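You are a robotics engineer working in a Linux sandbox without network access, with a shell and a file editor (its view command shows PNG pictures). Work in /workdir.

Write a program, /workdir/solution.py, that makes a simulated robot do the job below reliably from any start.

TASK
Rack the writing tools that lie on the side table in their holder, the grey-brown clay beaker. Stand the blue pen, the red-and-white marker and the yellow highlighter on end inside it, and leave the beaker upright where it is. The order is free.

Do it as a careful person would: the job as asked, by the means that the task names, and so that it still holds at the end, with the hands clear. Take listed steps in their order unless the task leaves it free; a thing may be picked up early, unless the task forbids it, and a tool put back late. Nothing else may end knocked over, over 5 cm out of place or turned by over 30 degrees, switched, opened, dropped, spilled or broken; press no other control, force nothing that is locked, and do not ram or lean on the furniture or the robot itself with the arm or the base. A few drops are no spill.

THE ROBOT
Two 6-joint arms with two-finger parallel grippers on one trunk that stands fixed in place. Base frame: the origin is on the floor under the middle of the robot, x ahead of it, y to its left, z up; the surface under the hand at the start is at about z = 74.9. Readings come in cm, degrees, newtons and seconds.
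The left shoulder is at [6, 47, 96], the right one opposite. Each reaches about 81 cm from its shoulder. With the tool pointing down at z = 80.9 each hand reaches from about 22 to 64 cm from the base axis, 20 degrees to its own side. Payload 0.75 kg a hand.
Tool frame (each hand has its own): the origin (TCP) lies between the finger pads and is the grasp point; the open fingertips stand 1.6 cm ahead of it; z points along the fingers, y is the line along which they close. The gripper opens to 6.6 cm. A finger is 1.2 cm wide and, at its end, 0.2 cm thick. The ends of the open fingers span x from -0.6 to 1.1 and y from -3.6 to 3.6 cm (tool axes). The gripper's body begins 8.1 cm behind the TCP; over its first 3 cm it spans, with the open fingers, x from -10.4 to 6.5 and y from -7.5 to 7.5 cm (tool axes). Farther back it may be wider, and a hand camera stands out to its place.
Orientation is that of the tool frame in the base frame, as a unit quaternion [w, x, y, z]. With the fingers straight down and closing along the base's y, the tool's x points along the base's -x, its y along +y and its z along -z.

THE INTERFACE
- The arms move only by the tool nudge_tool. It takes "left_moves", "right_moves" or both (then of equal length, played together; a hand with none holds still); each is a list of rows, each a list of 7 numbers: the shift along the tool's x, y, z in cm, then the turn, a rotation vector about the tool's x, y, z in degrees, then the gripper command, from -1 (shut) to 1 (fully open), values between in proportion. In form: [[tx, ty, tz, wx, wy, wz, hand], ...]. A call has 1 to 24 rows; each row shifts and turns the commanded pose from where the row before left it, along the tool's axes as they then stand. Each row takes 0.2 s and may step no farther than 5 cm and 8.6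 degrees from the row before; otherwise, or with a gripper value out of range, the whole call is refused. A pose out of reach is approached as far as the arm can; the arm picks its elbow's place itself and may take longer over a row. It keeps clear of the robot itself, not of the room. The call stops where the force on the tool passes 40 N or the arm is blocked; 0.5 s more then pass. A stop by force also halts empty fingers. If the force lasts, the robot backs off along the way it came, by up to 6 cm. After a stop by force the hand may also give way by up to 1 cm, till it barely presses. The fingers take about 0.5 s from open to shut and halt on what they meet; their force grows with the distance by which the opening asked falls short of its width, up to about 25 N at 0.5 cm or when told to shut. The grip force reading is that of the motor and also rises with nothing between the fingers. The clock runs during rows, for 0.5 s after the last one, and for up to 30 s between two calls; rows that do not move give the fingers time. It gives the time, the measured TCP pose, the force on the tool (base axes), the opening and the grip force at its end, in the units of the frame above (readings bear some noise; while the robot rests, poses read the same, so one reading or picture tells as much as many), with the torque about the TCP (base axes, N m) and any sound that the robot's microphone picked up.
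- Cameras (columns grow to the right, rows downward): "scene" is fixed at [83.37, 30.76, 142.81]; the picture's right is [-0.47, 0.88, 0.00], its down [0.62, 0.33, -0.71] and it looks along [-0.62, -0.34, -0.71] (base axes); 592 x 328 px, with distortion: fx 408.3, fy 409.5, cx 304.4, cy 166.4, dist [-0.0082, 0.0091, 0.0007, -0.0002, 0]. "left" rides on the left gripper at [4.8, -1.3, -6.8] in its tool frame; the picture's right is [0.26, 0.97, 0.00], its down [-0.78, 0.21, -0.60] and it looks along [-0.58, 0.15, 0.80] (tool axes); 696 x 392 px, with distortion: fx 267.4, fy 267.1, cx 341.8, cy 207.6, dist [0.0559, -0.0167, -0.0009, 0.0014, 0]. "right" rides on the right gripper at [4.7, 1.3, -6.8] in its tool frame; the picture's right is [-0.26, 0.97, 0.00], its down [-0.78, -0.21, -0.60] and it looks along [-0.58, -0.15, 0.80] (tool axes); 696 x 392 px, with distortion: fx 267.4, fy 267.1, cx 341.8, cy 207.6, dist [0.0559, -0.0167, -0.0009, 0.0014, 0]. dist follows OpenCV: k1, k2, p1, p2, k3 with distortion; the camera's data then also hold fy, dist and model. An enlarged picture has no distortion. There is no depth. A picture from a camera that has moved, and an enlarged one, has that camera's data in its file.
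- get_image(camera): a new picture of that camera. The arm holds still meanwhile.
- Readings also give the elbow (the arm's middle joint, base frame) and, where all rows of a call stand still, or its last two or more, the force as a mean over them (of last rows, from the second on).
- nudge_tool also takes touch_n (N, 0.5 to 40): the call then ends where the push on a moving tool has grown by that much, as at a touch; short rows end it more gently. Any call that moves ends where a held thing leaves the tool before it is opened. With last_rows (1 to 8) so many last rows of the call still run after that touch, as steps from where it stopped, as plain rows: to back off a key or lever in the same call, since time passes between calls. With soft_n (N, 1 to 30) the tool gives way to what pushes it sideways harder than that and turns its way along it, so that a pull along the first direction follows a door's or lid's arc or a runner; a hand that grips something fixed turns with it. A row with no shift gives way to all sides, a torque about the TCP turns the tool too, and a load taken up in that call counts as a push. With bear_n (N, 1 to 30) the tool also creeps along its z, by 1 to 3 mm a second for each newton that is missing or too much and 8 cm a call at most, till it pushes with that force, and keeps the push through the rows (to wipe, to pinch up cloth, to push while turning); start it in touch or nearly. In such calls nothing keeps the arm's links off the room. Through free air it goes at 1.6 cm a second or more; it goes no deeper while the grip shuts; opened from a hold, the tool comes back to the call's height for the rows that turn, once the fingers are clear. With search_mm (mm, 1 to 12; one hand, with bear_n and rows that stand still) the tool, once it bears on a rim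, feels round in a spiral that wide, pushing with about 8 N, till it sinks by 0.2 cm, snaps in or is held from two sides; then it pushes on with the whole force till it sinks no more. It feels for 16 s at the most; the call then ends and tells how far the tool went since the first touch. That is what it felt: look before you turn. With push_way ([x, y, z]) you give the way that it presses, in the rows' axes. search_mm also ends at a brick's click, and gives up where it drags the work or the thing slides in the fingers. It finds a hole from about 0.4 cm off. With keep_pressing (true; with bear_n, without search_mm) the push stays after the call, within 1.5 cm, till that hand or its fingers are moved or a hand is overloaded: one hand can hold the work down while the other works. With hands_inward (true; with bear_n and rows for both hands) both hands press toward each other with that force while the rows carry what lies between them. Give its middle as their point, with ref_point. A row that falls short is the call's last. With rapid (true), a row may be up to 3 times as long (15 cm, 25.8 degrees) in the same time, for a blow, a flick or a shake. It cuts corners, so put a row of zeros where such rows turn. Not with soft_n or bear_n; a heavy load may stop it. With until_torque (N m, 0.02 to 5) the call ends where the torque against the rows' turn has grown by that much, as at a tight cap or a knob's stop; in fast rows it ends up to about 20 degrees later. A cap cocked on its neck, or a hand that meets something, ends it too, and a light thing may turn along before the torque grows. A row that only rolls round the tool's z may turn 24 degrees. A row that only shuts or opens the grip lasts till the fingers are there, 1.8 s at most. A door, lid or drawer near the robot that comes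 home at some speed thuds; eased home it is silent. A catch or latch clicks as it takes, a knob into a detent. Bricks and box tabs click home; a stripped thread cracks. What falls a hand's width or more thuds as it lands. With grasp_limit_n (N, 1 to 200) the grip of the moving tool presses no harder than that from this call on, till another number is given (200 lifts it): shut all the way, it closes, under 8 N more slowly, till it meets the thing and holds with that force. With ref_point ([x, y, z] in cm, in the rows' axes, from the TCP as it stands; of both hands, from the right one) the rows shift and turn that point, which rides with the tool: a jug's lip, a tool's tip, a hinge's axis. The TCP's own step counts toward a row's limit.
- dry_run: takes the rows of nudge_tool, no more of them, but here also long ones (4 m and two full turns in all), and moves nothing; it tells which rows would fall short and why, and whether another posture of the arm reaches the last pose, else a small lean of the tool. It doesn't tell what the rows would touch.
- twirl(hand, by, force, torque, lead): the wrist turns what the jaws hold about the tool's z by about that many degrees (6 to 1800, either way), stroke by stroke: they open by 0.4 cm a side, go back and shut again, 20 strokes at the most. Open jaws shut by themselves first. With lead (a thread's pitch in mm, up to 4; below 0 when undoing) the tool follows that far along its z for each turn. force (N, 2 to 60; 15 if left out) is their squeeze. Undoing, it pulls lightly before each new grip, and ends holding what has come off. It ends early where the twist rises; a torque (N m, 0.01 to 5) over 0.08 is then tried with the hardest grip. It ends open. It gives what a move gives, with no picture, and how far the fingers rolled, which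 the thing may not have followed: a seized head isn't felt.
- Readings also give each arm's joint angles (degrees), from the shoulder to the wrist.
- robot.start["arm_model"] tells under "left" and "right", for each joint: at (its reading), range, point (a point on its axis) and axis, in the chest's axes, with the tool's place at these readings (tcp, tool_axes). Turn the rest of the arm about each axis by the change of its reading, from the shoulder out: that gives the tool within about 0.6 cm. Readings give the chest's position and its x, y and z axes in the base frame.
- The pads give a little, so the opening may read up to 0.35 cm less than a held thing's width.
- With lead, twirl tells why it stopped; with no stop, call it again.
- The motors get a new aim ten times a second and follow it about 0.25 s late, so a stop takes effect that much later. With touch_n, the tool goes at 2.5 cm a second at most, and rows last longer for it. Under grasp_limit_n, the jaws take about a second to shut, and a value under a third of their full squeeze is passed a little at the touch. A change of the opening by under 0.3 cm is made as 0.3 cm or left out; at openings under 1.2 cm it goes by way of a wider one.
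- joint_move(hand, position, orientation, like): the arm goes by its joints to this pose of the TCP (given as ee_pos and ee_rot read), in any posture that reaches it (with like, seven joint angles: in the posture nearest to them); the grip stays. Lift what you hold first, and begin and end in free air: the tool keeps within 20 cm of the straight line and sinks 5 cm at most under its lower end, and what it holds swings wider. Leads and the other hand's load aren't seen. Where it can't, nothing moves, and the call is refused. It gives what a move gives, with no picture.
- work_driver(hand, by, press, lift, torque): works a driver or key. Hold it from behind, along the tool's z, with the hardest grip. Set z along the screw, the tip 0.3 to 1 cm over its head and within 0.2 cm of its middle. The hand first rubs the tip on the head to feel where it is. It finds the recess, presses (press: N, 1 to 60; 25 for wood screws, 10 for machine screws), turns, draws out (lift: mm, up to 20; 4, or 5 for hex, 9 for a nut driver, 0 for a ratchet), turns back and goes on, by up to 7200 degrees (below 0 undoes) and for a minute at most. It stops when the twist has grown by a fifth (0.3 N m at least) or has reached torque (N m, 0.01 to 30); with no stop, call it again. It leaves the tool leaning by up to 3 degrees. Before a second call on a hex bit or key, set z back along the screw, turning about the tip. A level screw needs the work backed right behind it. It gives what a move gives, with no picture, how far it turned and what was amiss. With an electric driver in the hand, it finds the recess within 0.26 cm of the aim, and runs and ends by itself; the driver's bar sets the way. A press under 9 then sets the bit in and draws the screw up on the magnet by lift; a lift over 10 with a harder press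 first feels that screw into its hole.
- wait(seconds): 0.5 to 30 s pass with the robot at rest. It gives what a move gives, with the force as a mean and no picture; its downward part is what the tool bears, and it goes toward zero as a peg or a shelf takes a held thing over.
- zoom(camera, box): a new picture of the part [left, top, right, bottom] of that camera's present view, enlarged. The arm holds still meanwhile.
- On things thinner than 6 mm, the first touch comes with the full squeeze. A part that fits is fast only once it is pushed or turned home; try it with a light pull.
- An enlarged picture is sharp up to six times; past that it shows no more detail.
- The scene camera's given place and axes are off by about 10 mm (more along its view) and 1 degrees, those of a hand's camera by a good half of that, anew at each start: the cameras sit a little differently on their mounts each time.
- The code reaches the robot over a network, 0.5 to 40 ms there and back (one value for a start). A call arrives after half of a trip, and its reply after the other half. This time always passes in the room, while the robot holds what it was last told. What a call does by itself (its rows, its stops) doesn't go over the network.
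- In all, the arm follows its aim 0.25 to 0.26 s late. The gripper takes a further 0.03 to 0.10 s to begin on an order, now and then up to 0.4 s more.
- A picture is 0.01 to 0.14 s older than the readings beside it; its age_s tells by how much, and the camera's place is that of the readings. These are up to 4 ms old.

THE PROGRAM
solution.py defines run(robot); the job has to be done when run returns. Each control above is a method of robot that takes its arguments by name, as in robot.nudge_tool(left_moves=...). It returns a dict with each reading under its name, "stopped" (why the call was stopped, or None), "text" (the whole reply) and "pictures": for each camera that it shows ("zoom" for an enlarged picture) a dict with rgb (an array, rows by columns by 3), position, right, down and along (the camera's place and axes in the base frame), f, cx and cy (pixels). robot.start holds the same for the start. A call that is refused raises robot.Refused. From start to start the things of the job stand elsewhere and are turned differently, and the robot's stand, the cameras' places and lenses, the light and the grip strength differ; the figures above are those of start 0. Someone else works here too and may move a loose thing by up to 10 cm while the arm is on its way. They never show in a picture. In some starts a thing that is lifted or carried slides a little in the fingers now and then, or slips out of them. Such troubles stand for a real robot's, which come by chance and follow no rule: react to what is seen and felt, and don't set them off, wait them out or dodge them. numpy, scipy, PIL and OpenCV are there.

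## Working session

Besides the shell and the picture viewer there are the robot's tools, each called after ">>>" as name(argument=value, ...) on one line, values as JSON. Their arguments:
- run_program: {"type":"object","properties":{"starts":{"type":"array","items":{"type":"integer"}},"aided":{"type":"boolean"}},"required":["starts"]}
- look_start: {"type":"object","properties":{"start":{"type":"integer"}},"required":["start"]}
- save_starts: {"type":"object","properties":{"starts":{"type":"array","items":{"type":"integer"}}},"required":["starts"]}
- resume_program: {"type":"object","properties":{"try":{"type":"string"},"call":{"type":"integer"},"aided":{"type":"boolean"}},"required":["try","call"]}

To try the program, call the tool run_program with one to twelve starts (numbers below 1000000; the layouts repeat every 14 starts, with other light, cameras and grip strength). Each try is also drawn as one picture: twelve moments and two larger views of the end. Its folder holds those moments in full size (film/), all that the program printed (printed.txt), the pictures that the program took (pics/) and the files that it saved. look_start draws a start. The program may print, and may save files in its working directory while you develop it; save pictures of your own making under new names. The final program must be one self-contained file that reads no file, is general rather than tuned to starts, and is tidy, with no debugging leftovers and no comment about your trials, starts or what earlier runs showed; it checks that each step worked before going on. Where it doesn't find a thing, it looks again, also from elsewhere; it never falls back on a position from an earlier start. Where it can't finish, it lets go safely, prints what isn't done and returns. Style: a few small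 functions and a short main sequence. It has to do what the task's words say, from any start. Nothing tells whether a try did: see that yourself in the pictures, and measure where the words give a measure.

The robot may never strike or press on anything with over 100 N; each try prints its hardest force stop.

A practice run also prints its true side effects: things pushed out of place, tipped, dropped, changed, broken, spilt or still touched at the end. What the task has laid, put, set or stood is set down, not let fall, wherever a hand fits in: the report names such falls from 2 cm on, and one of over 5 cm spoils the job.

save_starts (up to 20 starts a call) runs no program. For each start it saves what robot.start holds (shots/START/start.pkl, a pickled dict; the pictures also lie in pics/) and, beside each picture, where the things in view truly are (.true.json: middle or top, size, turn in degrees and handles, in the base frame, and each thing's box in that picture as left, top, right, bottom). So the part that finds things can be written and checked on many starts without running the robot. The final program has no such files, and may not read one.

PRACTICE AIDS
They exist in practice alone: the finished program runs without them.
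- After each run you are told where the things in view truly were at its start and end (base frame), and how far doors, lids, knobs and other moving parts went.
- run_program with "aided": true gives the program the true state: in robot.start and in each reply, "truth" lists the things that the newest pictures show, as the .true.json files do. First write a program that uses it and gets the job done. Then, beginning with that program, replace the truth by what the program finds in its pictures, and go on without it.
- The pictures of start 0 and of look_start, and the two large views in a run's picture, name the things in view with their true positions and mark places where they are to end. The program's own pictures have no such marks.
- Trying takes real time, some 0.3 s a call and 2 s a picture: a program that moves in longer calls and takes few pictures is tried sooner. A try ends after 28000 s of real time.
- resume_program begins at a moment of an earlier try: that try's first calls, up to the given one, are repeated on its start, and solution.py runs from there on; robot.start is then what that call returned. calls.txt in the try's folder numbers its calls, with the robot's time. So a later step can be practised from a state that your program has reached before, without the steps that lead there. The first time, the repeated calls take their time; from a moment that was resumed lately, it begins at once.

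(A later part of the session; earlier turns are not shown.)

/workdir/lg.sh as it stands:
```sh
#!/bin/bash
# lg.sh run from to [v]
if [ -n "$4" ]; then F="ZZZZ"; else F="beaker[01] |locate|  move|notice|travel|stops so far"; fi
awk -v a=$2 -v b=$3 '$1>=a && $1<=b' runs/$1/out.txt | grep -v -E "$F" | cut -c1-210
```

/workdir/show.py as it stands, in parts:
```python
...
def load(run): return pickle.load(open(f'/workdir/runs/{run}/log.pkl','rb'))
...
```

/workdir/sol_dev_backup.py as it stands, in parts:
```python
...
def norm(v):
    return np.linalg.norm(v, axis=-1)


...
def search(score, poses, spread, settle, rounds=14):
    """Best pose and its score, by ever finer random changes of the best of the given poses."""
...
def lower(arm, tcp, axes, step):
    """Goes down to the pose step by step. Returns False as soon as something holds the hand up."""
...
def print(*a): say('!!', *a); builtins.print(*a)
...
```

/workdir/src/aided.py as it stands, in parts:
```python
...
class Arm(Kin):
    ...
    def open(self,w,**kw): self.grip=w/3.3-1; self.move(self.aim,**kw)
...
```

```bash
cd /workdir && for s in 8 5; do grep -E "move right|Setb" runs/011_start$s/out.txt | head -9 | cut -c1-130; done; cat > t11.py <<'EOF'
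import re,glob,numpy as np
# collect lower() sequences ending in 'touch' or 'bottom'
rows=[]
for f in sorted(glob.glob('runs/011_*/out.txt')+glob.glob('runs/008_*/out.txt')):
    seq=[]
    for l in open(f):
        m=re.search(r'move (\w+) \[(.*?)\] err \[(.*?)\] F (\S+) w (\S+) q \[(.*?)\]',l)
        if m: seq.append((float(m[2].split(',')[2]),float(m[3].split(',')[2]),float(m[4]),m[6]))
        elif ' hover ' in l or 'off gate' in l: seq=seq[-1:]
        elif ' touch ' in l or ' bottom ' in l:
            least=np.inf; out=[]
            for z,lag,F,q in seq:
                s=5*lag+max(F,5)
                out.append(f'{s-least:.0f}' if least<1e9 else '-')
                if F>3: least=min(least,s)
            print(f[5:16],l.split()[0],l.split()[1],' '.join(out),'| F',[s[2] for s in seq][-4:],seq[-1][3])
EOF
python3 t11.py | grep -v start11
```

```text
    4    move right [35.3,-22.0,117.2] err [0.3,0.2,-0.8] F -5.80 w 6.60 q [37,-4,76,6,90,-16]
   49 !! Setback: the highlighter slipped out.
   56    move right [30.9,-18.8,117.0] err [0.6,0.4,-1.0] F 12.20 w 6.60 q [46,-11,84,4,81,-8]
  100    move right [34.6,-22.0,117.4] err [-0.1,0.0,-0.5] F -12.70 w 6.60 q [34,-9,82,14,84,-29]
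  129    move right [31.1,-19.3,116.9] err [0.5,0.3,-1.1] F 11.30 w 6.60 q [45,-11,85,5,81,-10]
  184    move right [31.8,-20.0,117.0] err [0.0,0.1,-1.0] F -6.40 w 6.60 q [44,-11,85,6,81,-11]
  210    move right [31.8,-20.0,117.0] err [0.1,0.1,-1.0] F -6.80 w 6.60 q [43,-11,85,6,81,-11]
  224    move right [31.9,-19.9,117.1] err [0.2,0.1,-0.9] F 0.40 w 0.00 q [43,-11,85,6,81,-11]
  228    move right [42.1,-20.0,89.3] err [-0.3,0.0,-0.3] F 4.90 w 0.00 q [48,22,96,-30,62,-82]
    8    move right [35.1,-22.1,116.9] err [0.1,0.0,-1.1] F -7.10 w 6.59 q [37,-4,76,6,90,-16]
   45 !! Setback: the highlighter slipped out.
   55    move right [41.1,-26.8,116.8] err [-0.4,-0.2,-1.2] F -4.80 w 6.59 q [23,-3,76,14,85,-30]
  105    move right [53.9,-32.3,110.6] err [-0.2,-0.3,-1.4] F -13.90 w 6.59 q [5,26,50,32,98,-73]
  135    move right [41.4,-27.1,116.4] err [0.4,0.1,-1.6] F 12.40 w 6.59 q [22,-3,77,14,85,-31]
  197    move right [28.9,-8.1,116.9] err [-0.1,0.0,-1.1] F -17.30 w 6.59 q [70,14,54,-24,100,57]
  228    move right [40.7,-27.7,116.4] err [0.3,0.1,-1.6] F 13.00 w 6.59 q [22,-4,78,14,85,-31]
  237    move right [40.6,-27.7,116.4] err [0.3,0.1,-1.6] F 12.20 w 0.00 q [22,-4,79,14,85,-31]
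  242    move right [44.2,-13.2,88.7] err [-0.4,-0.4,-0.9] F 6.00 w 0.00 q [49,26,91,-27,50,-113]
008_start0/ 31 touch - -1 -0 2 2 11 24 | F [6.9, 7.0, 14.6, 24.7] 56,30,116,-58,28,-55
008_start0/ 70 touch - -2 0 -1 3 13 20 | F [5.2, 8.1, 14.5, 19.4] 37,44,80,8,62,43
008_start0/ 112 touch - 1 -0 5 14 18 | F [4.9, 9.7, 15.7, 16.6] 46,52,69,32,53,92
008_start0/ 141 bottom - 0 -0 1 1 1 1 0 5 11 | F [4.9, 6.4, 8.6, 10.8] 42,54,64,92,30,-119
008_start0/ 173 touch - -0 -0 0 11 24 | F [4.7, 4.8, 13.9, 23.5] 61,36,103,-45,31,-91
008_start0/ 202 bottom - -0 -0 0 0 0 0 1 0 0 0 0 4 | F [4.2, 5.1, 5.3, 8.5] 57,54,63,-86,32,106
008_start1/ 29 touch - 0 1 1 2 13 | F [4.5, 4.5, 6.0, 14.1] 58,49,76,-30,65,-62
008_start1/ 60 bottom - -0 0 -1 -2 0 0 1 1 2 6 | F [5.9, 6.0, 6.9, 8.9] 57,50,83,-106,57,135
008_start1/ 98 touch - -0 -1 0 0 7 19 | F [5.4, 4.8, 9.7, 18.5] 41,48,74,11,74,51
008_start1/ 128 bottom - - 2 1 1 1 2 2 1 2 1 1 2 | F [4.3, 4.7, 4.4, 4.5] 58,60,57,-105,32,104
008_start1/ 164 touch - -1 -1 -1 0 8 19 | F [5.2, 6.6, 12.2, 20.8] 44,37,101,-34,20,-124
008_start1/ 196 bottom - - -1 -0 -0 -2 1 0 2 2 1 1 1 0 1 | F [4.4, 4.9, 4.9, 4.8] 56,49,72,-95,29,119
008_start2/ 31 touch - -4 0 1 10 16 | F [4.9, 6.4, 12.0, 15.3] 31,52,67,9,38,-156
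008_start2/ 56 bottom - -0 -0 0 2 2 1 -0 1 1 2 5 | F [6.6, 6.5, 7.4, 8.8] 23,54,81,102,72,-130
008_start2/ 94 touch - -1 1 1 3 16 | F [6.3, 6.2, 8.5, 17.9] 43,39,97,38,28,108
008_start2/ 269 touch - -1 0 -1 1 11 | F [5.8, 5.8, 5.9, 13.5] 19,46,82,34,56,71
008_start2/ 298 bottom - -1 -0 1 0 0 1 0 0 -0 -2 -0 0 1 | F [3.8, 5.1, 4.7, 5.3] 62,52,67,-78,54,113
008_start3/ 30 touch - 0 0 5 16 | F [4.3, 4.3, 8.6, 16.5] 46,43,83,-8,64,7
008_start3/ 57 bottom - 0 0 1 1 0 1 1 2 8 17 | F [6.9, 7.5, 11.0, 16.2] 9,59,77,90,92,-129
008_start3/ 174 touch - -1 -0 2 7 15 | F [5.9, 7.4, 11.5, 17.3] 34,34,106,48,22,120
008_start3/ 214 bottom - 1 2 2 2 2 1 2 -0 2 0 2 2 9 | F [4.9, 8.0, 8.6, 10.7] 48,63,48,94,28,-111
008_start3/ 278 touch - -0 1 1 2 15 | F [5.3, 5.1, 5.9, 16.3] 52,38,102,-52,18,-138
008_start3/ 315 bottom - 1 0 0 0 0 0 -0 0 0 0 0 1 | F [4.1, 4.3, 4.4, 4.5] 55,48,71,-62,90,124
008_start4/ 30 touch - -2 -0 0 0 3 13 | F [4.7, 5.5, 7.8, 14.1] 36,45,84,26,66,48
008_start4/ 58 bottom - -0 1 -0 1 0 -0 -1 1 1 0 5 | F [5.7, 7.7, 7.5, 8.9] 33,57,65,118,29,-130
008_start4/ 115 touch - -2 -0 0 2 8 14 | F [3.8, 6.1, 9.7, 13.4] 51,55,58,8,62,29
008_start4/ 147 bottom - 2 2 3 3 2 2 4 3 4 5 5 6 | F [7.8, 8.7, 9.3, 8.9] 33,64,65,144,50,-157
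008_start4/ 180 touch - 0 1 3 15 | F [4.8, 5.9, 6.7, 15.6] 34,52,67,-14,84,-26
008_start4/ 272 touch - - 1 0 0 11 | F [5.9, 6.1, 5.8, 15.2] 31,34,107,48,32,83
008_start4/ 300 bottom - 0 -1 2 0 0 0 1 1 1 0 1 1 3 | F [4.5, 5.7, 5.8, 7.1] 51,55,61,-87,40,99
008_start5/ 31 touch - -0 1 0 1 10 | F [6.7, 6.3, 6.6, 13.2] 44,41,92,-36,31,-108
008_start5/ 66 touch - 0 0 12 20 | F [6.7, 6.3, 15.5, 20.8] 45,40,96,-41,32,-100
008_start5/ 98 bottom - 0 0 1 0 0 1 1 2 11 | F [5.2, 4.4, 5.0, 11.6] 49,52,70,-121,26,142
008_start5/ 140 touch - 1 7 15 25 | F [6.6, 10.5, 16.1, 22.7] 60,47,79,20,29,141
008_start5/ 170 bottom - 0 0 0 -1 0 -1 -1 1 1 6 14 | F [7.1, 7.0, 9.5, 13.1] 49,57,63,-114,32,144
008_start5/ 207 touch - 18 26 37 | F [5.8, 18.8, 25.2, 33.2] 47,39,96,-40,32,-101
008_start5/ 236 bottom - -0 1 0 -1 -0 0 2 10 18 | F [4.9, 7.0, 11.1, 14.0] 55,47,81,-96,50,126
011_start0/ 36 touch - -1 2 2 1 10 24 | F [6.9, 6.5, 14.6, 25.3] 57,30,116,-57,28,-57
011_start0/ 70 bottom - -0 0 0 0 0 0 0 -0 0 -1 5 | F [4.4, 4.6, 5.0, 8.4] 60,57,65,-80,73,117
011_start0/ 117 touch - -0 0 -0 1 12 | F [7.1, 6.7, 7.3, 16.2] 48,34,108,49,20,122
011_start0/ 160 bottom - 0 0 1 0 -1 0 1 1 2 1 0 -1 4 | F [4.1, 4.2, 4.8, 7.5] 20,44,88,97,55,-131
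011_start0/ 198 touch - 0 -0 -1 0 5 16 | F [5.4, 6.0, 9.6, 17.6] 61,36,102,-45,31,-91
011_start0/ 243 touch - -1 0 0 0 1 8 19 | F [5.4, 4.5, 11.0, 18.6] 60,44,80,-10,50,-114
011_start0/ 274 bottom - 0 0 0 0 -1 1 -0 0 -0 1 1 1 2 6 | F [8.1, 8.0, 8.0, 10.1] 38,65,59,126,42,-130
011_start10 39 touch - -0 0 -0 0 12 | F [6.7, 6.1, 6.2, 16.7] 44,23,126,-42,26,-108
011_start10 76 bottom - -1 0 0 -0 1 1 2 2 6 | F [5.8, 7.1, 6.8, 8.6] 61,55,74,-82,88,125
011_start10 126 touch - -1 1 1 7 23 | F [6.7, 7.1, 11.2, 24.9] 51,32,111,61,25,113
011_start10 162 bottom - 1 1 1 2 2 1 1 1 2 1 1 0 0 | F [5.8, 5.8, 5.2, 5.2] 49,29,116,-116,47,155
011_start10 207 touch - 2 2 2 5 16 | F [4.6, 5.0, 6.9, 14.4] 64,67,37,-20,71,-79
011_start10 399 touch - -1 -0 1 -0 2 2 5 14 | F [6.8, 5.4, 7.9, 14.6] 44,49,78,34,53,78
011_start10 437 bottom - -1 1 1 1 1 0 -1 -0 1 0 1 1 3 2 6 | F [7.5, 10.1, 8.0, 9.9] 50,59,62,124,24,-131
011_start12 38 touch - -2 -1 1 0 6 18 | F [6.2, 5.5, 9.8, 19.6] 20,39,98,27,61,42
011_start12 104 bottom - -3 -2 -0 -0 0 0 0 0 0 2 | F [4.3, 3.9, 4.5, 5.7] 19,50,77,69,85,-131
011_start12 150 touch - -2 1 0 0 1 12 | F [4.5, 4.6, 5.3, 13.2] 58,49,76,36,50,106
011_start12 196 bottom - 0 0 1 1 -1 2 2 2 2 2 1 1 1 | F [4.7, 4.3, 5.1, 4.4] 46,49,68,75,43,-108
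011_start12 237 touch - 1 -1 1 1 3 14 | F [6.6, 6.9, 7.9, 15.6] 40,34,108,53,26,106
011_start12 279 bottom - - 2 3 3 0 2 2 3 3 2 2 3 6 | F [4.1, 3.8, 4.1, 6.7] 64,48,68,-71,36,99
011_start13 38 touch - -2 1 0 0 5 14 | F [6.6, 6.4, 10.6, 16.4] 55,34,107,-47,34,-78
011_start13 74 bottom - -1 0 -6 -4 -2 2 1 2 2 2 3 | F [4.3, 4.5, 4.5, 5.6] 70,55,66,-72,80,120
011_start13 121 touch - -2 6 14 | F [6.2, 5.0, 10.2, 15.8] 52,31,108,48,27,110
011_start13 169 touch - -0 -0 1 2 17 | F [5.5, 6.6, 7.1, 19.7] 50,32,110,51,27,105
011_start13 206 bottom - 0 -0 0 0 -2 -2 -2 -2 0 0 0 0 3 | F [3.1, 4.0, 4.2, 6.3] 35,49,76,92,52,-115
011_start13 247 touch - 0 1 0 -1 4 14 | F [5.7, 5.4, 8.8, 16.5] 48,39,94,-22,36,-119
011_start13 285 bottom - 1 -0 2 0 0 0 0 -0 0 -1 -1 0 -0 8 | F [4.8, 4.9, 4.5, 8.6] 71,57,59,-75,66,101
011_start2/ 36 touch - -0 0 0 5 12 | F [4.7, 3.2, 9.0, 13.1] 33,48,77,-1,23,-145
011_start2/ 64 bottom - -2 -2 0 0 -0 -2 -0 1 1 0 8 | F [5.7, 5.6, 5.6, 9.6] 23,49,86,97,65,-133
011_start2/ 104 touch - -2 1 0 2 5 12 | F [6.1, 7.3, 10.2, 14.1] 43,39,96,38,28,108
011_start2/ 141 bottom - 2 2 3 3 -0 -1 -1 2 3 4 4 2 5 | F [4.2, 4.1, 4.1, 7.6] 58,49,69,-76,40,104
011_start2/ 185 touch - -1 1 -1 1 10 20 | F [4.6, 6.2, 13.2, 20.9] 19,45,84,34,56,72
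011_start2/ 218 bottom - -2 2 4 4 3 2 2 1 2 0 1 1 0 2 | F [5.7, 4.4, 5.1, 4.0] 65,52,69,-84,57,120
011_start3/ 32 touch - -1 -0 0 2 14 | F [4.5, 4.9, 6.9, 15.4] 46,44,82,-8,64,7
011_start3/ 64 bottom - -0 -0 0 0 1 1 2 2 14 | F [6.0, 6.8, 7.3, 15.2] 10,57,78,89,91,-129
011_start3/ 103 touch - -0 1 1 1 7 14 | F [6.8, 7.1, 11.7, 16.4] 52,38,101,-50,19,-140
011_start3/ 143 bottom - 0 0 0 1 -0 0 1 1 0 1 0 1 6 | F [5.3, 5.0, 4.3, 9.0] 56,49,71,-65,91,127
011_start5/ 37 touch - -3 0 0 1 2 9 20 | F [5.9, 7.0, 11.8, 19.5] 45,41,92,-38,31,-107
011_start5/ 81 touch - -1 -1 0 1 5 18 | F [5.6, 5.8, 9.3, 19.8] 47,40,95,-43,37,-105
011_start5/ 121 bottom - 3 2 0 -0 0 0 4 4 4 4 6 | F [4.2, 4.3, 6.7, 8.1] 55,59,56,-87,40,108
011_start5/ 166 touch - -1 1 1 3 12 | F [5.8, 6.1, 7.7, 13.4] 60,46,80,20,29,142
011_start5/ 213 bottom - -2 0 1 0 -1 2 0 -2 -0 0 3 2 5 12 | F [6.3, 5.5, 7.4, 10.8] 30,64,48,89,54,-117
011_start5/ 252 touch - 20 31 38 | F [4.7, 19.4, 28.1, 32.2] 48,41,92,-39,34,-102
011_start5/ 287 bottom - 1 0 0 -1 2 1 3 2 10 19 27 | F [8.8, 12.4, 16.7, 20.9] 50,52,95,-148,59,146
011_start6/ 38 touch - -1 0 0 0 10 23 | F [5.0, 4.7, 13.7, 23.9] 37,31,114,-55,22,-89
011_start6/ 78 bottom - -0 0 0 0 0 0 0 0 0 0 | F [3.2, 4.4, 3.3, 3.1] 48,54,68,-86,64,115
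011_start6/ 123 touch - -2 0 0 3 14 27 | F [6.5, 9.4, 17.0, 27.6] 54,30,116,-57,22,-87
011_start6/ 154 bottom - -1 0 1 1 -4 -1 1 1 1 1 1 2 9 | F [4.9, 4.9, 6.3, 9.1] 23,48,64,41,33,-52
011_start6/ 191 touch - 0 1 0 1 11 | F [5.7, 5.3, 5.7, 13.5] 62,41,92,-33,24,-142
011_start6/ 234 bottom - 3 3 3 3 3 2 2 2 2 2 2 2 8 | F [4.3, 4.4, 4.9, 7.3] 48,54,61,-73,69,112
011_start7/ 40 touch - -1 -0 1 2 5 14 | F [6.0, 6.9, 8.7, 14.7] 52,47,80,30,32,141
011_start7/ 74 bottom - 1 2 2 2 1 1 1 1 1 0 0 8 | F [3.0, 4.1, 6.0, 10.1] 56,57,62,-78,79,116
011_start7/ 118 touch - -1 -1 0 1 13 25 | F [5.7, 6.8, 16.0, 25.2] 51,34,105,-26,27,-148
011_start7/ 166 bottom - 1 -0 0 0 -2 -2 -2 -2 0 0 0 0 6 | F [4.7, 3.5, 4.4, 7.8] 49,52,67,-77,63,108
011_start7/ 243 touch - -1 1 0 0 14 27 | F [6.6, 6.5, 18.0, 28.4] 34,29,118,49,37,61
011_start7/ 291 bottom - -1 -1 0 1 2 -2 0 -2 0 0 0 1 0 1 | F [5.5, 5.6, 5.5, 5.8] 48,37,101,-110,50,137
011_start8/ 38 touch - 0 -0 0 -0 2 13 | F [5.8, 5.6, 7.8, 16.5] 54,38,99,-42,37,-84
011_start8/ 84 touch - 0 -2 -0 3 10 | F [5.0, 5.8, 7.4, 12.5] 26,60,53,27,79,44
011_start8/ 114 bottom - 0 0 0 0 2 1 1 2 1 0 2 | F [4.2, 4.6, 4.3, 5.8] 68,48,88,-98,65,137
011_start8/ 162 touch - 0 -1 0 1 4 18 | F [6.2, 7.0, 9.6, 20.9] 45,32,112,52,21,95
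011_start8/ 200 bottom - 2 1 0 0 0 1 0 1 0 0 0 0 0 | F [3.4, 4.0, 3.8, 4.5] 28,51,68,73,65,-107
011_start8/ 278 touch - -0 1 1 8 20 | F [6.0, 6.4, 12.1, 21.4] 46,33,107,-45,39,-72
011_start8/ 310 bottom - 4 6 4 4 4 4 4 4 4 4 4 4 4 | F [4.9, 4.2, 4.6, 4.7] 37,44,84,87,49,-132
011_start9/ 33 touch - -2 0 1 8 15 | F [5.5, 6.9, 10.7, 14.3] 25,57,58,36,57,62
011_start9/ 81 bottom - -2 -0 3 3 3 4 3 5 4 4 8 | F [6.6, 6.5, 5.9, 8.5] 47,58,65,-125,28,142
011_start9/ 122 touch - -2 -2 1 1 8 16 | F [5.4, 3.9, 9.3, 14.9] 39,57,58,22,82,48
011_start9/ 183 bottom - - 2 2 -11 -6 -3 -3 1 2 2 2 3 | F [3.4, 3.8, 4.1, 4.8] 47,58,55,-82,34,98
011_start9/ 222 touch - -1 -2 0 5 12 | F [4.1, 5.5, 8.2, 12.7] 42,54,62,-20,60,-39
011_start9/ 257 bottom - 2 2 1 1 1 2 2 2 2 2 2 1 2 3 | F [6.3, 6.9, 6.9, 7.3] 49,56,72,-111,51,138
```

```bash
cd /workdir && grep -h -E "Setback" runs/011_*/out.txt runs/008_*/out.txt | sed 's/^ *[0-9]* //' | cut -c1-90 | sort | uniq -c | sort -rn; grep -E "not where it was|not under" runs/011_*/out.txt runs/008_*/out.txt | cut -c1-150; for s in 0 2 3 5 6 7 8 9 10 11 12 13; do echo -n "$s beaker: "; grep "notice beaker" runs/011_start$s/out.txt | awk '{printf "%s ", $7}' | cut -c1-200; echo -n "   bottle: "; grep "notice bottle" runs/011_start$s/out.txt | awk '{printf "%s ", $7}' | cut -c1-200; done
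```

```text
     22 !! Setback: a pose is out of reach.
     17 !! Setback: the fingers missed the marker.
     10 !! Setback: the beaker or the bottle is not where it was.
      8 !! Setback: the marker met something on its way into the beaker.
      7 !! Setback: things have changed around the pen.
      7 !! Setback: the marker cannot be reached.
      5 !! Setback: the pen is not seen in the hand.
      5 !! Setback: the marker is not seen in the hand.
      5 !! Setback: the highlighter slipped out.
      4 !! Setback: the pen cannot be reached.
      3 !! Setback: things have changed around the marker.
      1 !! Setback: the pen slipped out.
      1 !! Setback: the pen met something on its way into the beaker.
      1 !! Setback: stopped in row 1 (right hand): the force on the tool passed its limit at 40 N 
      1 !! Setback: stopped in row 1 (left hand): the held thing left the tool; the commanded pose
runs/011_start10/out.txt:  233 !! Setback: the beaker or the bottle is not where it was.
runs/011_start10/out.txt:  265 !! Setback: the beaker or the bottle is not where it was.
runs/011_start10/out.txt:  296 !! Setback: the beaker or the bottle is not where it was.
runs/011_start10/out.txt:  321 !! Setback: the beaker or the bottle is not where it was.
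runs/011_start12/out.txt:   62 !! Setback: the beaker or the bottle is not where it was.
runs/011_start12/out.txt:   74 !! Setback: the beaker or the bottle is not where it was.
runs/011_start12/out.txt:   82 !! Setback: the beaker or the bottle is not where it was.
runs/011_start12/out.txt:  252 !! Setback: the beaker or the bottle is not where it was.
runs/011_start9/out.txt:   52 !! Setback: the beaker or the bottle is not where it was.
runs/011_start9/out.txt:  145 !! Setback: the beaker or the bottle is not where it was.
0 beaker: 1.00 1.00 1.00 1.00 0.96 0.97 0.98 0.97 0.98 0.98 0.94 0.91 0.91 0.92 0.91 0.91 0.92 0.91 0.92 0.91 0.85 0.81 
   bottle: 0.78 0.77 0.78 0.79 0.78 0.78 0.77 0.79 0.78 0.77 0.79 0.79 0.79 0.78 0.79 0.78 0.76 0.77 0.76 0.79 0.78 0.79 
2 beaker: 0.95 0.95 0.95 0.95 0.87 0.89 0.86 0.86 0.87 0.86 0.85 0.85 0.77 0.89 0.89 0.90 0.88 0.88 0.82 0.90 
   bottle: 0.85 0.85 0.85 0.85 0.85 0.85 0.86 0.85 0.85 0.83 0.83 0.83 0.85 0.84 0.86 0.86 0.85 0.85 0.86 0.84 
3 beaker: 0.94 0.94 0.95 0.94 0.86 0.87 0.87 0.68 0.66 0.65 0.72 0.71 0.67 0.59 0.62 0.58 0.59 0.59 0.60 0.58 0.60 0.58 0.59 0.59 0.68 0.59 0.61 0.57 0.62 0.58 0.60 0.59 0.57 0.59 0.60 0.57 0.61 0.58 0.61 0.58 
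   bottle: 0.17 0.18 0.17 0.19 0.19 0.18 0.18 0.17 0.17 0.18 0.20 0.17 0.16 0.20 0.17 0.21 0.18 0.20 0.14 0.20 0.17 0.19 0.15 0.19 0.15 0.21 0.14 0.20 0.16 0.19 0.18 0.21 0.20 0.18 0.14 0.18 0.15 0.21 0.19 0.20 
5 beaker: 0.97 0.97 0.97 0.98 0.98 0.97 0.99 0.95 0.96 0.92 0.97 0.97 0.97 0.93 0.85 0.89 0.88 0.85 0.84 0.88 0.86 0.79 0.83 
   bottle: 0.69 0.68 0.73 0.71 0.70 0.70 0.68 0.64 0.67 0.68 0.70 0.68 0.69 0.64 0.63 0.62 0.69 0.67 0.69 0.69 0.73 0.68 0.68 
6 beaker: 1.00 1.00 1.00 1.00 0.94 0.96 0.99 0.99 0.99 0.99 0.95 0.79 0.79 0.79 0.79 0.82 0.81 0.80 0.81 0.75 
   bottle: 0.84 0.83 0.83 0.84 0.84 0.83 0.82 0.84 0.83 0.83 0.23 0.10 0.81 0.83 0.84 0.83 0.82 0.82 0.84 0.79 
7 beaker: 0.91 0.90 0.90 0.86 0.85 0.87 0.87 0.87 0.87 0.87 0.86 0.87 0.86 0.73 0.82 0.82 0.82 0.82 0.82 0.82 0.82 0.82 0.82 0.81 0.79 0.78 
   bottle: 0.25 0.25 0.24 0.24 0.24 0.24 0.25 0.25 0.24 0.23 0.24 0.25 0.25 0.24 0.24 0.25 0.25 0.26 0.23 0.24 0.24 0.24 0.24 0.24 0.23 0.26 
8 beaker: 0.99 0.99 0.99 0.99 1.00 0.99 0.96 0.94 0.94 0.98 0.97 0.99 0.99 0.93 0.90 0.88 0.92 0.90 0.90 0.89 0.89 0.89 0.87 0.81 
   bottle: 0.16 0.17 0.14 0.16 0.18 0.14 0.15 0.15 0.17 0.15 0.16 0.17 0.17 0.19 0.20 0.16 0.17 0.15 0.18 0.18 0.19 0.18 0.19 0.18 
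9 beaker: 0.95 0.95 0.95 0.97 0.95 0.96 0.95 0.96 0.96 0.96 0.95 0.87 0.86 0.87 0.88 0.85 0.87 0.91 0.88 0.80 0.83 0.83 0.83 0.83 0.85 0.89 0.90 0.88 0.91 0.93 0.92 0.90 0.90 
   bottle: 0.81 0.82 0.78 0.47 0.66 0.67 0.60 0.66 0.63 0.68 0.76 0.81 0.83 0.79 0.50 0.38 0.68 0.38 0.54 0.28 0.29 0.28 0.29 0.20 0.57 0.78 0.80 0.79 0.78 0.63 0.54 0.63 0.77 
10 beaker: 0.98 0.97 0.97 0.89 0.89 0.87 0.94 0.92 0.92 0.93 0.88 0.84 0.87 0.87 0.80 0.56 0.60 0.85 0.85 0.65 0.58 0.67 0.57 0.84 0.83 0.83 0.85 0.85 0.78 0.81 
   bottle: 0.68 0.68 0.62 0.70 0.68 0.67 0.69 0.68 0.65 0.69 0.67 0.67 0.71 0.64 0.64 0.64 0.69 0.27 0.29 0.70 0.67 0.69 0.62 0.71 0.54 0.49 0.65 0.65 0.67 0.72 
11 beaker: 0.99 0.99 0.99 0.99 0.93 0.94 0.97 0.96 0.95 0.97 0.95 0.97 0.98 0.97 0.97 0.97 0.97 0.97 0.97 0.97 0.97 0.97 0.97 0.97 0.96 0.98 0.96 0.92 0.93 0.96 0.95 0.87 0.88 0.91 0.92 0.92 0.91 0.84 0.82 0.82 
   bottle: 0.00 0.00 0.00 0.00 -0.04 0.00 -0.02 0.01 0.00 -0.02 0.01 0.00 0.01 0.00 -0.01 -0.01 0.01 0.00 0.00 0.00 0.00 0.00 0.00 0.00 0.00 0.01 0.00 0.01 0.01 0.00 0.00 0.00 -0.02 0.01 0.00 0.00 0.00 0.01 0.01
12 beaker: 0.98 0.98 0.97 0.97 0.91 0.92 0.92 0.91 0.92 0.96 0.97 0.96 0.93 0.87 0.85 0.83 0.84 0.84 0.86 0.85 0.84 0.75 0.86 0.85 0.85 0.85 0.85 0.86 0.85 0.87 0.86 0.84 
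   bottle: 0.80 0.80 0.80 0.79 0.78 0.80 0.77 0.78 0.81 0.78 0.78 0.80 0.79 0.79 0.82 0.81 0.81 0.56 0.42 0.24 0.47 0.19 0.79 0.82 0.79 0.64 0.58 0.68 0.58 0.51 0.15 0.79 
13 beaker: 1.00 1.00 1.00 1.00 0.96 0.97 0.99 0.98 0.99 0.99 0.97 0.99 0.98 0.90 0.81 0.81 0.82 0.82 0.85 0.85 0.73 
   bottle: 0.85 0.85 0.85 0.85 0.86 0.85 0.84 0.85 0.85 0.85 0.85 0.84 0.86 0.85 0.84 0.85 0.84 0.85 0.85 0.85 0.85 
```

```bash
cd /workdir && for s in 0 2 3 5 6 7 8 9 10 11 12 13; do echo "== $s"; grep "locate bottle" runs/011_start$s/out.txt | head -6 | awk '{printf "%s %s %s %s | ", $2, $5, $7, $9}'; echo; done; cat show.py
```

```text
== 0
#15 [scene] 0.77 [-2.2,-1.7,0.1] | #16 [left] 0.80 [2.3,-1.8,0.1] | #17 [right] 0.73 [1.1,1.2,0.1] | #67 [scene] 0.75 [-2.5,-1.4,0.1] | #68 [left] 0.84 [-0.3,0.5,0.1] | #69 [right] 0.70 [0.3,1.0,0.1] | 
== 2
#15 [scene] 0.84  | #16 [left] 0.88  | #17 [right] 0.68  | #67 [scene] 0.81 [-0.2,-0.1,0.1] | #68 [left] 0.89 [0.1,-0.2,0.1] | #69 [right] 0.83 [-0.3,-0.4,0.1] | 
== 3
#12 [scene] 0.17  | #13 [left] 0.78  | #70 [scene] 0.20 [-6.8,9.5,0.1] | #71 [left] 0.86 [-0.9,-2.3,0.1] | #72 [right] 0.91 [4.6,0.6,0.1] | #123 [scene] 0.19 [-7.9,10.1,0.1] | 
== 5
#15 [scene] 0.70 [-1.3,-0.5,0.1] | #16 [left] 0.84 [2.1,1.8,0.1] | #17 [right] 0.59 [1.5,1.2,0.1] | #44 [scene] 0.72 [-1.9,-1.6,0.1] | #45 [left] 0.85 [1.3,1.1,0.1] | #46 [right] 0.70 [0.1,1.0,0.1] | 
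== 6
#15 [scene] 0.82  | #16 [left] 0.85  | #17 [right] 0.87  | #67 [scene] 0.85 [-0.6,-0.7,0.1] | #68 [left] 0.87 [-0.6,-0.4,0.1] | #69 [right] 0.84 [1.4,1.2,0.1] | 
== 7
#15 [scene] 0.23 [-9.4,-2.5,0.1] | #16 [left] 0.78 [1.2,-4.8,0.1] | #17 [right] 0.79 [1.4,-0.5,0.1] | #74 [scene] 0.24 [-9.8,-1.8,0.1] | #75 [left] 0.84 [0.4,-3.2,0.1] | #76 [right] 0.77 [1.1,0.8,0.1] | 
== 8
#15 [scene] 0.18 [-9.5,-4.1,0.1] | #16 [left] 0.82 [1.0,-1.2,0.1] | #17 [right] 0.82 [2.0,2.2,0.1] | #44 [scene] 0.17 [-9.3,-4.6,0.1] | #45 [left] 0.85 [0.0,0.3,0.1] | #46 [right] 0.85 [3.9,1.6,0.1] | 
== 9
#15 [scene] 0.81 [-0.3,-0.5,0.1] | #16 [left] 0.84 [-1.2,-1.7,0.1] | #17 [right] 0.78 [1.3,0.4,0.1] | #96 [scene] 0.79 [-0.9,-0.6,0.1] | #97 [left] 0.31 [-2.3,2.1,0.1] | #98 [right] 0.34 [10.9,5.7,0.1] | 
== 10
#15 [scene] 0.62 [-1.3,-0.9,0.1] | #16 [left] 0.80 [0.8,-1.1,0.1] | #17 [right] 0.81 [1.4,2.1,0.1] | #67 [scene] 0.65 [-2.0,-0.8,0.1] | #68 [left] 0.77 [1.5,-2.8,0.1] | #69 [right] 0.53 [3.1,4.1,0.1] | 
== 11
#15 [scene] -0.06 [-3.7,13.4,0.1] | #16 [left] 0.85 [3.2,-4.4,0.1] | #17 [right] 0.80 [1.4,-1.5,0.1] | #67 [scene] -0.05 [-8.1,11.8,0.1] | #68 [left] 0.84 [1.0,-1.2,0.1] | #69 [right] 0.80 [0.4,-0.5,0.1] | 
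== 12
#15 [scene] 0.80 [3.3,-1.3,0.1] | #16 [left] 0.64 [1.2,-3.0,0.1] | #17 [right] 0.81 [3.2,2.1,0.1] | #105 [scene] 0.77 [-0.3,-1.8,0.1] | #106 [left] 0.80 [-1.5,-4.4,0.1] | #107 [right] 0.75 [-0.7,0.5,0.1] | 
== 13
#15 [scene] 0.85 [-0.4,0.8,0.1] | #16 [left] 0.79 [2.2,-0.1,0.1] | #17 [right] 0.74 [1.7,2.1,0.1] | #67 [scene] 0.82 [-0.5,1.2,0.1] | #68 [left] 0.81 [2.4,-0.4,0.1] | #69 [right] 0.81 [1.0,1.8,0.1] | 
"""show.py cols width run:idx,idx ... | run:regex   -> pics/a.png with the fits drawn"""
import glob
exec(''.join(open(f).read() for f in sorted(glob.glob('/workdir/src/[a-e]_*.py'))))
def note(*a,**k):pass
def say(*a):pass
from lm import *
TH={t.name:t for t in (*PENS,BEAKER,BOTTLE)}
def mkview(v):
    pic=dict(v['pic']);pic['rgb']=np.ascontiguousarray(cv2.imdecode(pic['rgb'],1)[...,::-1])
    class R:
        start={'pictures':{v['camera']:pic}}
        def zoom(s,**k):return {'pictures':{'zoom':pic}}
    w=View(R(),v['camera']);w.origin,w.axes=v['origin'],v['axes'];return w
def load(run): return pickle.load(open(f'/workdir/runs/{run}/log.pkl','rb'))
if __name__=='__main__':
    ims=[];W=int(sys.argv[2])
    for arg in sys.argv[3:]:
        run,sel=arg.split(':');L=load(run)
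        idx=[int(i) for i in sel.split(',')] if sel[0].isdigit() else [i for i,e in enumerate(L) if re.search(sel,f"{e['tag']} {e['thing']}")]
        for i in idx:
            e=L[i]
            for v in e['views']:
                w=mkview(v);im=w.picture['rgb'].copy()
                if e['thing']:draw(im,w,TH[e['thing']],e['pose'])
                else:
                    for p in w.project(e['pose']):cv2.circle(im,(int(p[0]),int(p[1])),1,(0,255,0))
                if not os.environ.get('FULL'):h=im.shape[0];x=(im.shape[1]-h)//2;im=im[:,x:x+h]
                ims.append((f"{run.split('start')[1]} #{i} {e['tag']} {v['camera']}",im))
    mont(ims,int(sys.argv[1]),'/workdir/pics/a.png',1,.6,(W,W if not os.environ.get('FULL') else W*9//16))
```

```bash
cd /workdir && cat > t12.py <<'EOF'
import pickle,glob,numpy as np,sys
for f in sorted(sum([glob.glob(f'runs/{b}_*/log.pkl') for b in sys.argv[1:]],[])):
    L=pickle.load(open(f,'rb')); last={}
    for i,e in enumerate(L):
        for n,t in e['truth'].items():
            c=np.array(t['centre'])
            if n in last and np.linalg.norm(c-last[n])>1 and abs(c[2]-last[n][2])<0.3 and (c[2]<76.5 or n in('clay beaker','glass water bottle')):
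                print(f[5:17],i,e['tag'],e['thing'],'|',n,last[n],c)
            last[n]=c
EOF
python3 t12.py 008 011; FULL=1 python3 show.py 3 600 "011_start3:$(grep 'notice beaker' runs/011_start3/out.txt | sed -n '9p;15p;20p' | awk '{print substr($2,2)}' | paste -sd,)" "011_start10:$(grep 'notice beaker' runs/011_start10/out.txt | sed -n '16p;17p;20p' | awk '{print substr($2,2)}' | paste -sd,)"
```

```text
008_start5/l 18 beaker0 beaker | highlighter [52.1 10.8 75.7] [50.8 12.8 75.7]
011_start10/ 145 notice beaker | clay beaker [49.3 15.1 79.6] [48.2 15.9 79.6]
```

View /workdir/pics/a.png

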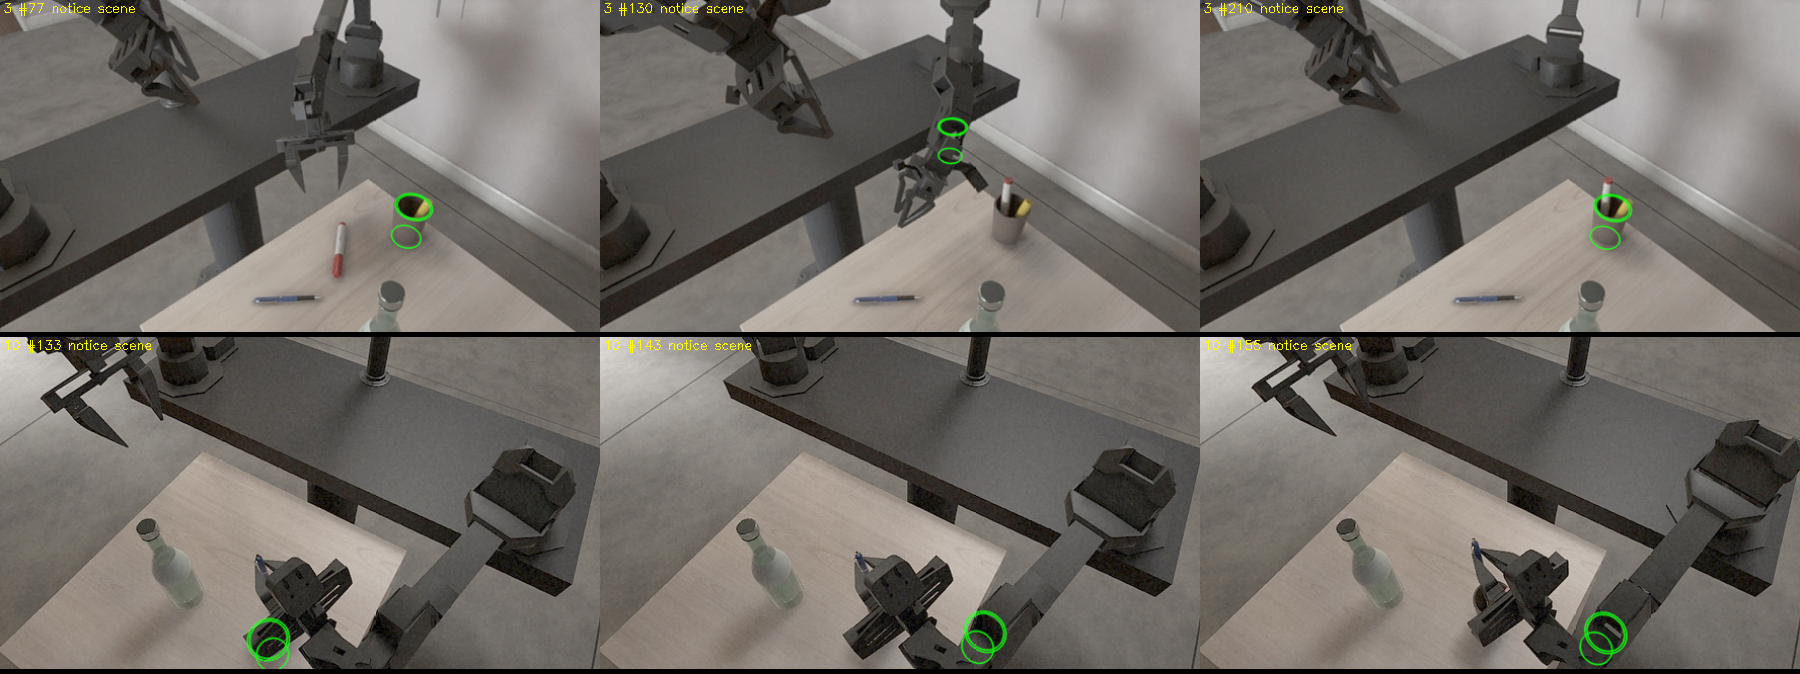

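```bash
cd /workdir && ./lg.sh 011_start9 60 90 v | grep -v -E "notice|beaker0" | cut -c1-200; echo; ./lg.sh 011_start13 108 128 v | grep -E "hover|fingers|touch|!!"| cut -c1-200; echo; grep -B2 "not seen in the hand" runs/011_start7/out.txt | cut -c1-220
```

```text
   61    move right [40.2,-18.6,117.5] err [0.2,0.0,-0.5] F 12.90 w 6.59 q [41,2,69,-2,82,6]
   61   #46 beaker1 beaker [scene] score 0.89 TRUE-err [0.6,0.1,-0.2]
   61   #48 beaker1 beaker [right] score 0.77 TRUE-err [-0.2,1.8,1.1]
   61   beaker [62.1,-3.2,74.9] [scene,right] [[-0.1,-0.4,0.0],[-0.8,1.3,0.0]]
   61   #49 air highlighter [scene,right] support [0.49,0.75] shift [[0.0,-0.2,0.4],[0.1,-1.0,0.5]] TRUE-err [-0.5,-0.3,0.3]
   63    move left [59.5,-2.1,96.1] err [0.0,-0.2,-2.1] F -7.40 w 1.56 q [48,48,62,-93,26,106]
   64    move left [59.4,-2.3,95.8] err [-0.1,-0.4,1.2] F 5.20 w 1.56 q [48,48,63,-102,26,115]
   64   #53 beaker1 beaker [scene] score 0.88 TRUE-err [0.6,-1.5,-2.0]
   64   #55 beaker1 beaker [right] score 0.80 TRUE-err [0.1,2.4,0.6]
   64   beaker [62.1,-3.2,74.9] [scene,right] [[2.8,-1.4,-2.3],[1.6,-0.4,0.0]]
   64   #56 air highlighter [scene,right] support [0.60,0.84] shift [[-0.3,0.0,-0.2],[-0.7,0.6,-0.4]] TRUE-err [-0.9,0.2,0.2]
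   64   off gate [0.0,-0.9,1.8] 4.65
   66    move left [58.9,-1.3,95.2] err [-0.2,-0.2,-3.2] F -9.00 w 1.56 q [48,48,60,-83,26,93]
   67    move left [59.2,-1.4,95.9] err [0.1,-0.3,1.0] F 4.20 w 1.56 q [48,48,61,-91,25,102]
   67   #60 beaker1 beaker [scene] score 0.87 TRUE-err [0.7,-0.1,-0.5]
   67   #62 beaker1 beaker [right] score 0.80 TRUE-err [0.2,2.5,0.5]
   67   beaker [62.1,-3.2,74.9] [scene,right] [[0.5,-1.1,0.1],[1.5,-0.7,-0.5]]
   67   #63 air highlighter [scene,right] support [0.52,0.76] shift [[0.2,0.3,-0.2],[0.6,0.5,-0.2]] TRUE-err [-0.6,0.5,-0.1]
   67   off gate [0.4,0.3,1.4] 2.88
   69    move left [58.9,-1.1,95.3] err [-0.1,0.1,-3.3] F -9.00 w 1.56 q [49,48,61,-86,27,95]
   70    move left [59.0,-1.2,95.8] err [0.0,0.0,0.7] F 3.20 w 1.56 q [49,48,62,-94,27,104]
   70   #67 beaker1 beaker [scene] score 0.87 TRUE-err [0.7,0.0,-0.4]
   70   #69 beaker1 beaker [right] score 0.81 TRUE-err [-0.1,2.2,1.0]
   70   beaker [62.1,-3.2,74.9] [scene,right] [[0.7,-0.8,0.1],[0.9,-0.6,0.0]]
   70   #70 air highlighter [scene,right] support [0.59,0.73] shift [[-0.1,-0.3,0.3],[0.1,0.1,0.3]] TRUE-err [-0.5,0.4,0.2]
   70   off gate [-0.2,0.0,1.6] 2.93
   72    move left [59.0,-1.3,94.4] err [-0.1,0.1,0.3] F 5.30 w 1.56 q [49,50,61,-94,29,103]
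   73    move left [59.1,-1.5,93.3] err [0.0,0.1,0.3] F 5.00 w 1.56 q [49,51,61,-96,29,105]
   73   #74 beaker1 beaker [scene] score 0.86 TRUE-err [0.6,-0.6,-1.0]
   73   #76 beaker1 beaker [right] score 0.77 TRUE-err [-0.6,1.6,1.5]
   73   beaker [62.1,-3.2,74.9] [scene,right] [[1.3,-1.0,-0.9],[-0.6,2.1,1.3]]
   73   #77 air highlighter [scene,right] support [0.61,0.78] shift [[-0.1,-0.2,0.4],[-0.6,-1.8,0.4]] TRUE-err [-0.9,-0.6,0.6]
   75    move left [58.6,-3.2,92.7] err [-0.1,-0.3,0.9] F 4.30 w 1.56 q [48,51,63,-108,26,124]
   76    move left [58.7,-2.8,91.8] err [0.0,-0.3,0.9] F 3.90 w 1.56 q [48,52,64,-111,26,127]
   76    move left [58.7,-2.7,90.9] err [-0.1,-0.4,0.9] F 4.70 w 1.56 q [48,52,65,-114,26,130]
   77    move left [58.8,-2.4,90.0] err [-0.1,-0.3,1.0] F 4.70 w 1.56 q [48,53,65,-116,26,133]
   78    move left [58.9,-2.3,88.8] err [-0.1,-0.2,0.7] F 5.80 w 1.56 q [47,54,65,-118,27,134]
   79    move left [59.0,-2.2,88.0] err [-0.1,-0.2,0.9] F 6.60 w 1.56 q [47,55,65,-120,27,136]
   79    move left [59.0,-2.0,87.0] err [-0.1,-0.2,0.8] F 6.50 w 1.56 q [47,56,65,-121,27,138]
   80    move left [59.1,-1.9,86.2] err [-0.1,-0.2,0.9] F 5.90 w 1.56 q [47,57,65,-123,28,140]
   81    move left [59.1,-1.9,85.6] err [-0.1,-0.4,1.3] F 8.50 w 1.56 q [47,58,65,-125,28,142]
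   81   bottom [[0.0,-0.1,0.7],[0.1,-0.3,0.7]]
   81   #78 release highlighter [scene,right] rel [[-2.4,1.3,13.4],[-0.4,0.0,1.4]] TRUE-err [-0.8,-0.3,0.6] REL-err [-0.2,-0.4,0.7] foot 75.50
   82    move left [59.1,-1.8,85.6] err [-0.1,-0.3,-0.2] F -1.00 w 1.56 q [47,58,65,-123,28,140]
   82 !! TRUE moved clay beaker [62.80,-3.10,79.80] 4
   83    move left [59.1,-1.9,85.7] err [-0.1,-0.4,-0.2] F -0.80 w 2.83 q [47,58,65,-123,28,139]
   83 !! TRUE moved clay beaker [62.80,-3.40,79.60] 0
   84    move left [58.0,-0.5,91.6] err [0.2,0.3,-2.0] F -9.30 w 2.87 q [47,47,72,-114,26,130]
   84   #79 left highlighter [scene,right] TRUE-err [-3.4,1.5,0.7]
   85    move left [54.7,0.6,95.8] err [0.4,-0.2,-1.9] F -7.10 w 2.87 q [49,38,82,-112,27,129]
   85   travel left spread 0.00 steps 40 [7.7,8.8]

  113   #72 fingers None [right] score 0.65 off [-1.0,1.4,-0.3]
  113   #73 hover marker [right] score 0.65 shift [[-1.1,0.6,0.0],[-0.9,0.6,0.0]] TRUE-err [-1.5,1.0,0.0]
  117   #76 hover marker [right] score 0.27 off [-0.3,-0.1,-4.7] TRUE-err [-0.5,0.5,0.0]
  119   #77 hover marker [right] score 0.22 off [0.0,0.0,-2.7] TRUE-err [-0.5,0.6,0.0]
  121   touch [0.4,0.1,1.8] sink 0.15
  126 !! Setback: the fingers missed the marker.

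  144   beaker [55.0,-13.5,74.9] [scene,left] [[-0.8,-0.8,3.1],[-0.5,0.9,1.0]]
  144   #93 air marker [scene,left] support [0.09,0.82] shift [[0.0,-0.8,-0.3],[-0.3,-0.8,-0.3]] TRUE-err [-0.4,-0.3,-0.1]
  144 !! Setback: the marker is not seen in the hand.
--
  264   beaker [55.1,-14.4,74.9] [left,left] [[-0.9,0.8,0.7],[0.6,1.3,1.6]]
  264   #195 air pen [left,left] support [0.00,0.53] shift [[-1.9,-7.8,-2.2],[-0.6,2.1,-5.7]] TRUE-err [-0.3,-2.6,-3.5]
  264 !! Setback: the pen is not seen in the hand.
```

```bash
cd /workdir && python3 show.py 4 450 011_start9:70,77,78,79 && cp pics/a.png pics/b.png && FULL=1 python3 show.py 3 600 011_start13:72,73,76,77 011_start7:93,195; ./lg.sh 011_start7 250 266 v | cut -c1-200
```

```text
  258    move right [52.1,-17.1,105.7] err [-0.2,-0.5,-0.1] F -1.20 w 0.85 q [48,13,100,-86,44,105]
  258   travel left spread 0.00 steps 4 [8.8,8.8]
  260    move left [36.8,11.5,118.4] err [-0.5,0.5,0.4] F -10.80 w 6.59 q [48,5,66,4,78,-7]
  260   #187 notice beaker [scene] score 0.82 TRUE-err [-2.4,-0.9,0.1]
  260   #188 notice bottle [scene] score 0.24 TRUE-err [-10.0,-5.6,0.1]
  260   #189 beaker0 beaker [scene] score 0.82 TRUE-err [-2.4,-0.9,0.1]
  260   #190 beaker1 beaker [scene] score 0.83 TRUE-err [-2.3,-1.1,1.4]
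  260   #191 beaker0 beaker [left] score 0.77 TRUE-err [1.2,-1.6,0.1]
  260   #192 beaker1 beaker [left] score 0.79 TRUE-err [0.4,-0.1,2.0]
  260   travel left spread 0.00 steps 14 [8.8,8.8]
  264    move left [56.4,25.4,112.4] err [-0.2,0.2,0.4] F -12.70 w 6.59 q [11,26,50,37,84,-61]
  264   #193 beaker0 beaker [left] score 0.69 TRUE-err [1.4,-0.1,0.1]
  264   #194 beaker1 beaker [left] score 0.70 TRUE-err [1.0,1.1,0.9]
  264   beaker [55.1,-14.4,74.9] [left,left] [[-0.9,0.8,0.7],[0.6,1.3,1.6]]
  264   #195 air pen [left,left] support [0.00,0.53] shift [[-1.9,-7.8,-2.2],[-0.6,2.1,-5.7]] TRUE-err [-0.3,-2.6,-3.5]
  264 !! Setback: the pen is not seen in the hand.
  266    move right [52.2,-17.0,106.1] err [-0.1,-0.3,-0.8] F -4.60 w 0.85 q [48,13,99,-84,44,103]
  266   travel left spread 0.00 steps 14 [8.8,8.8]
```

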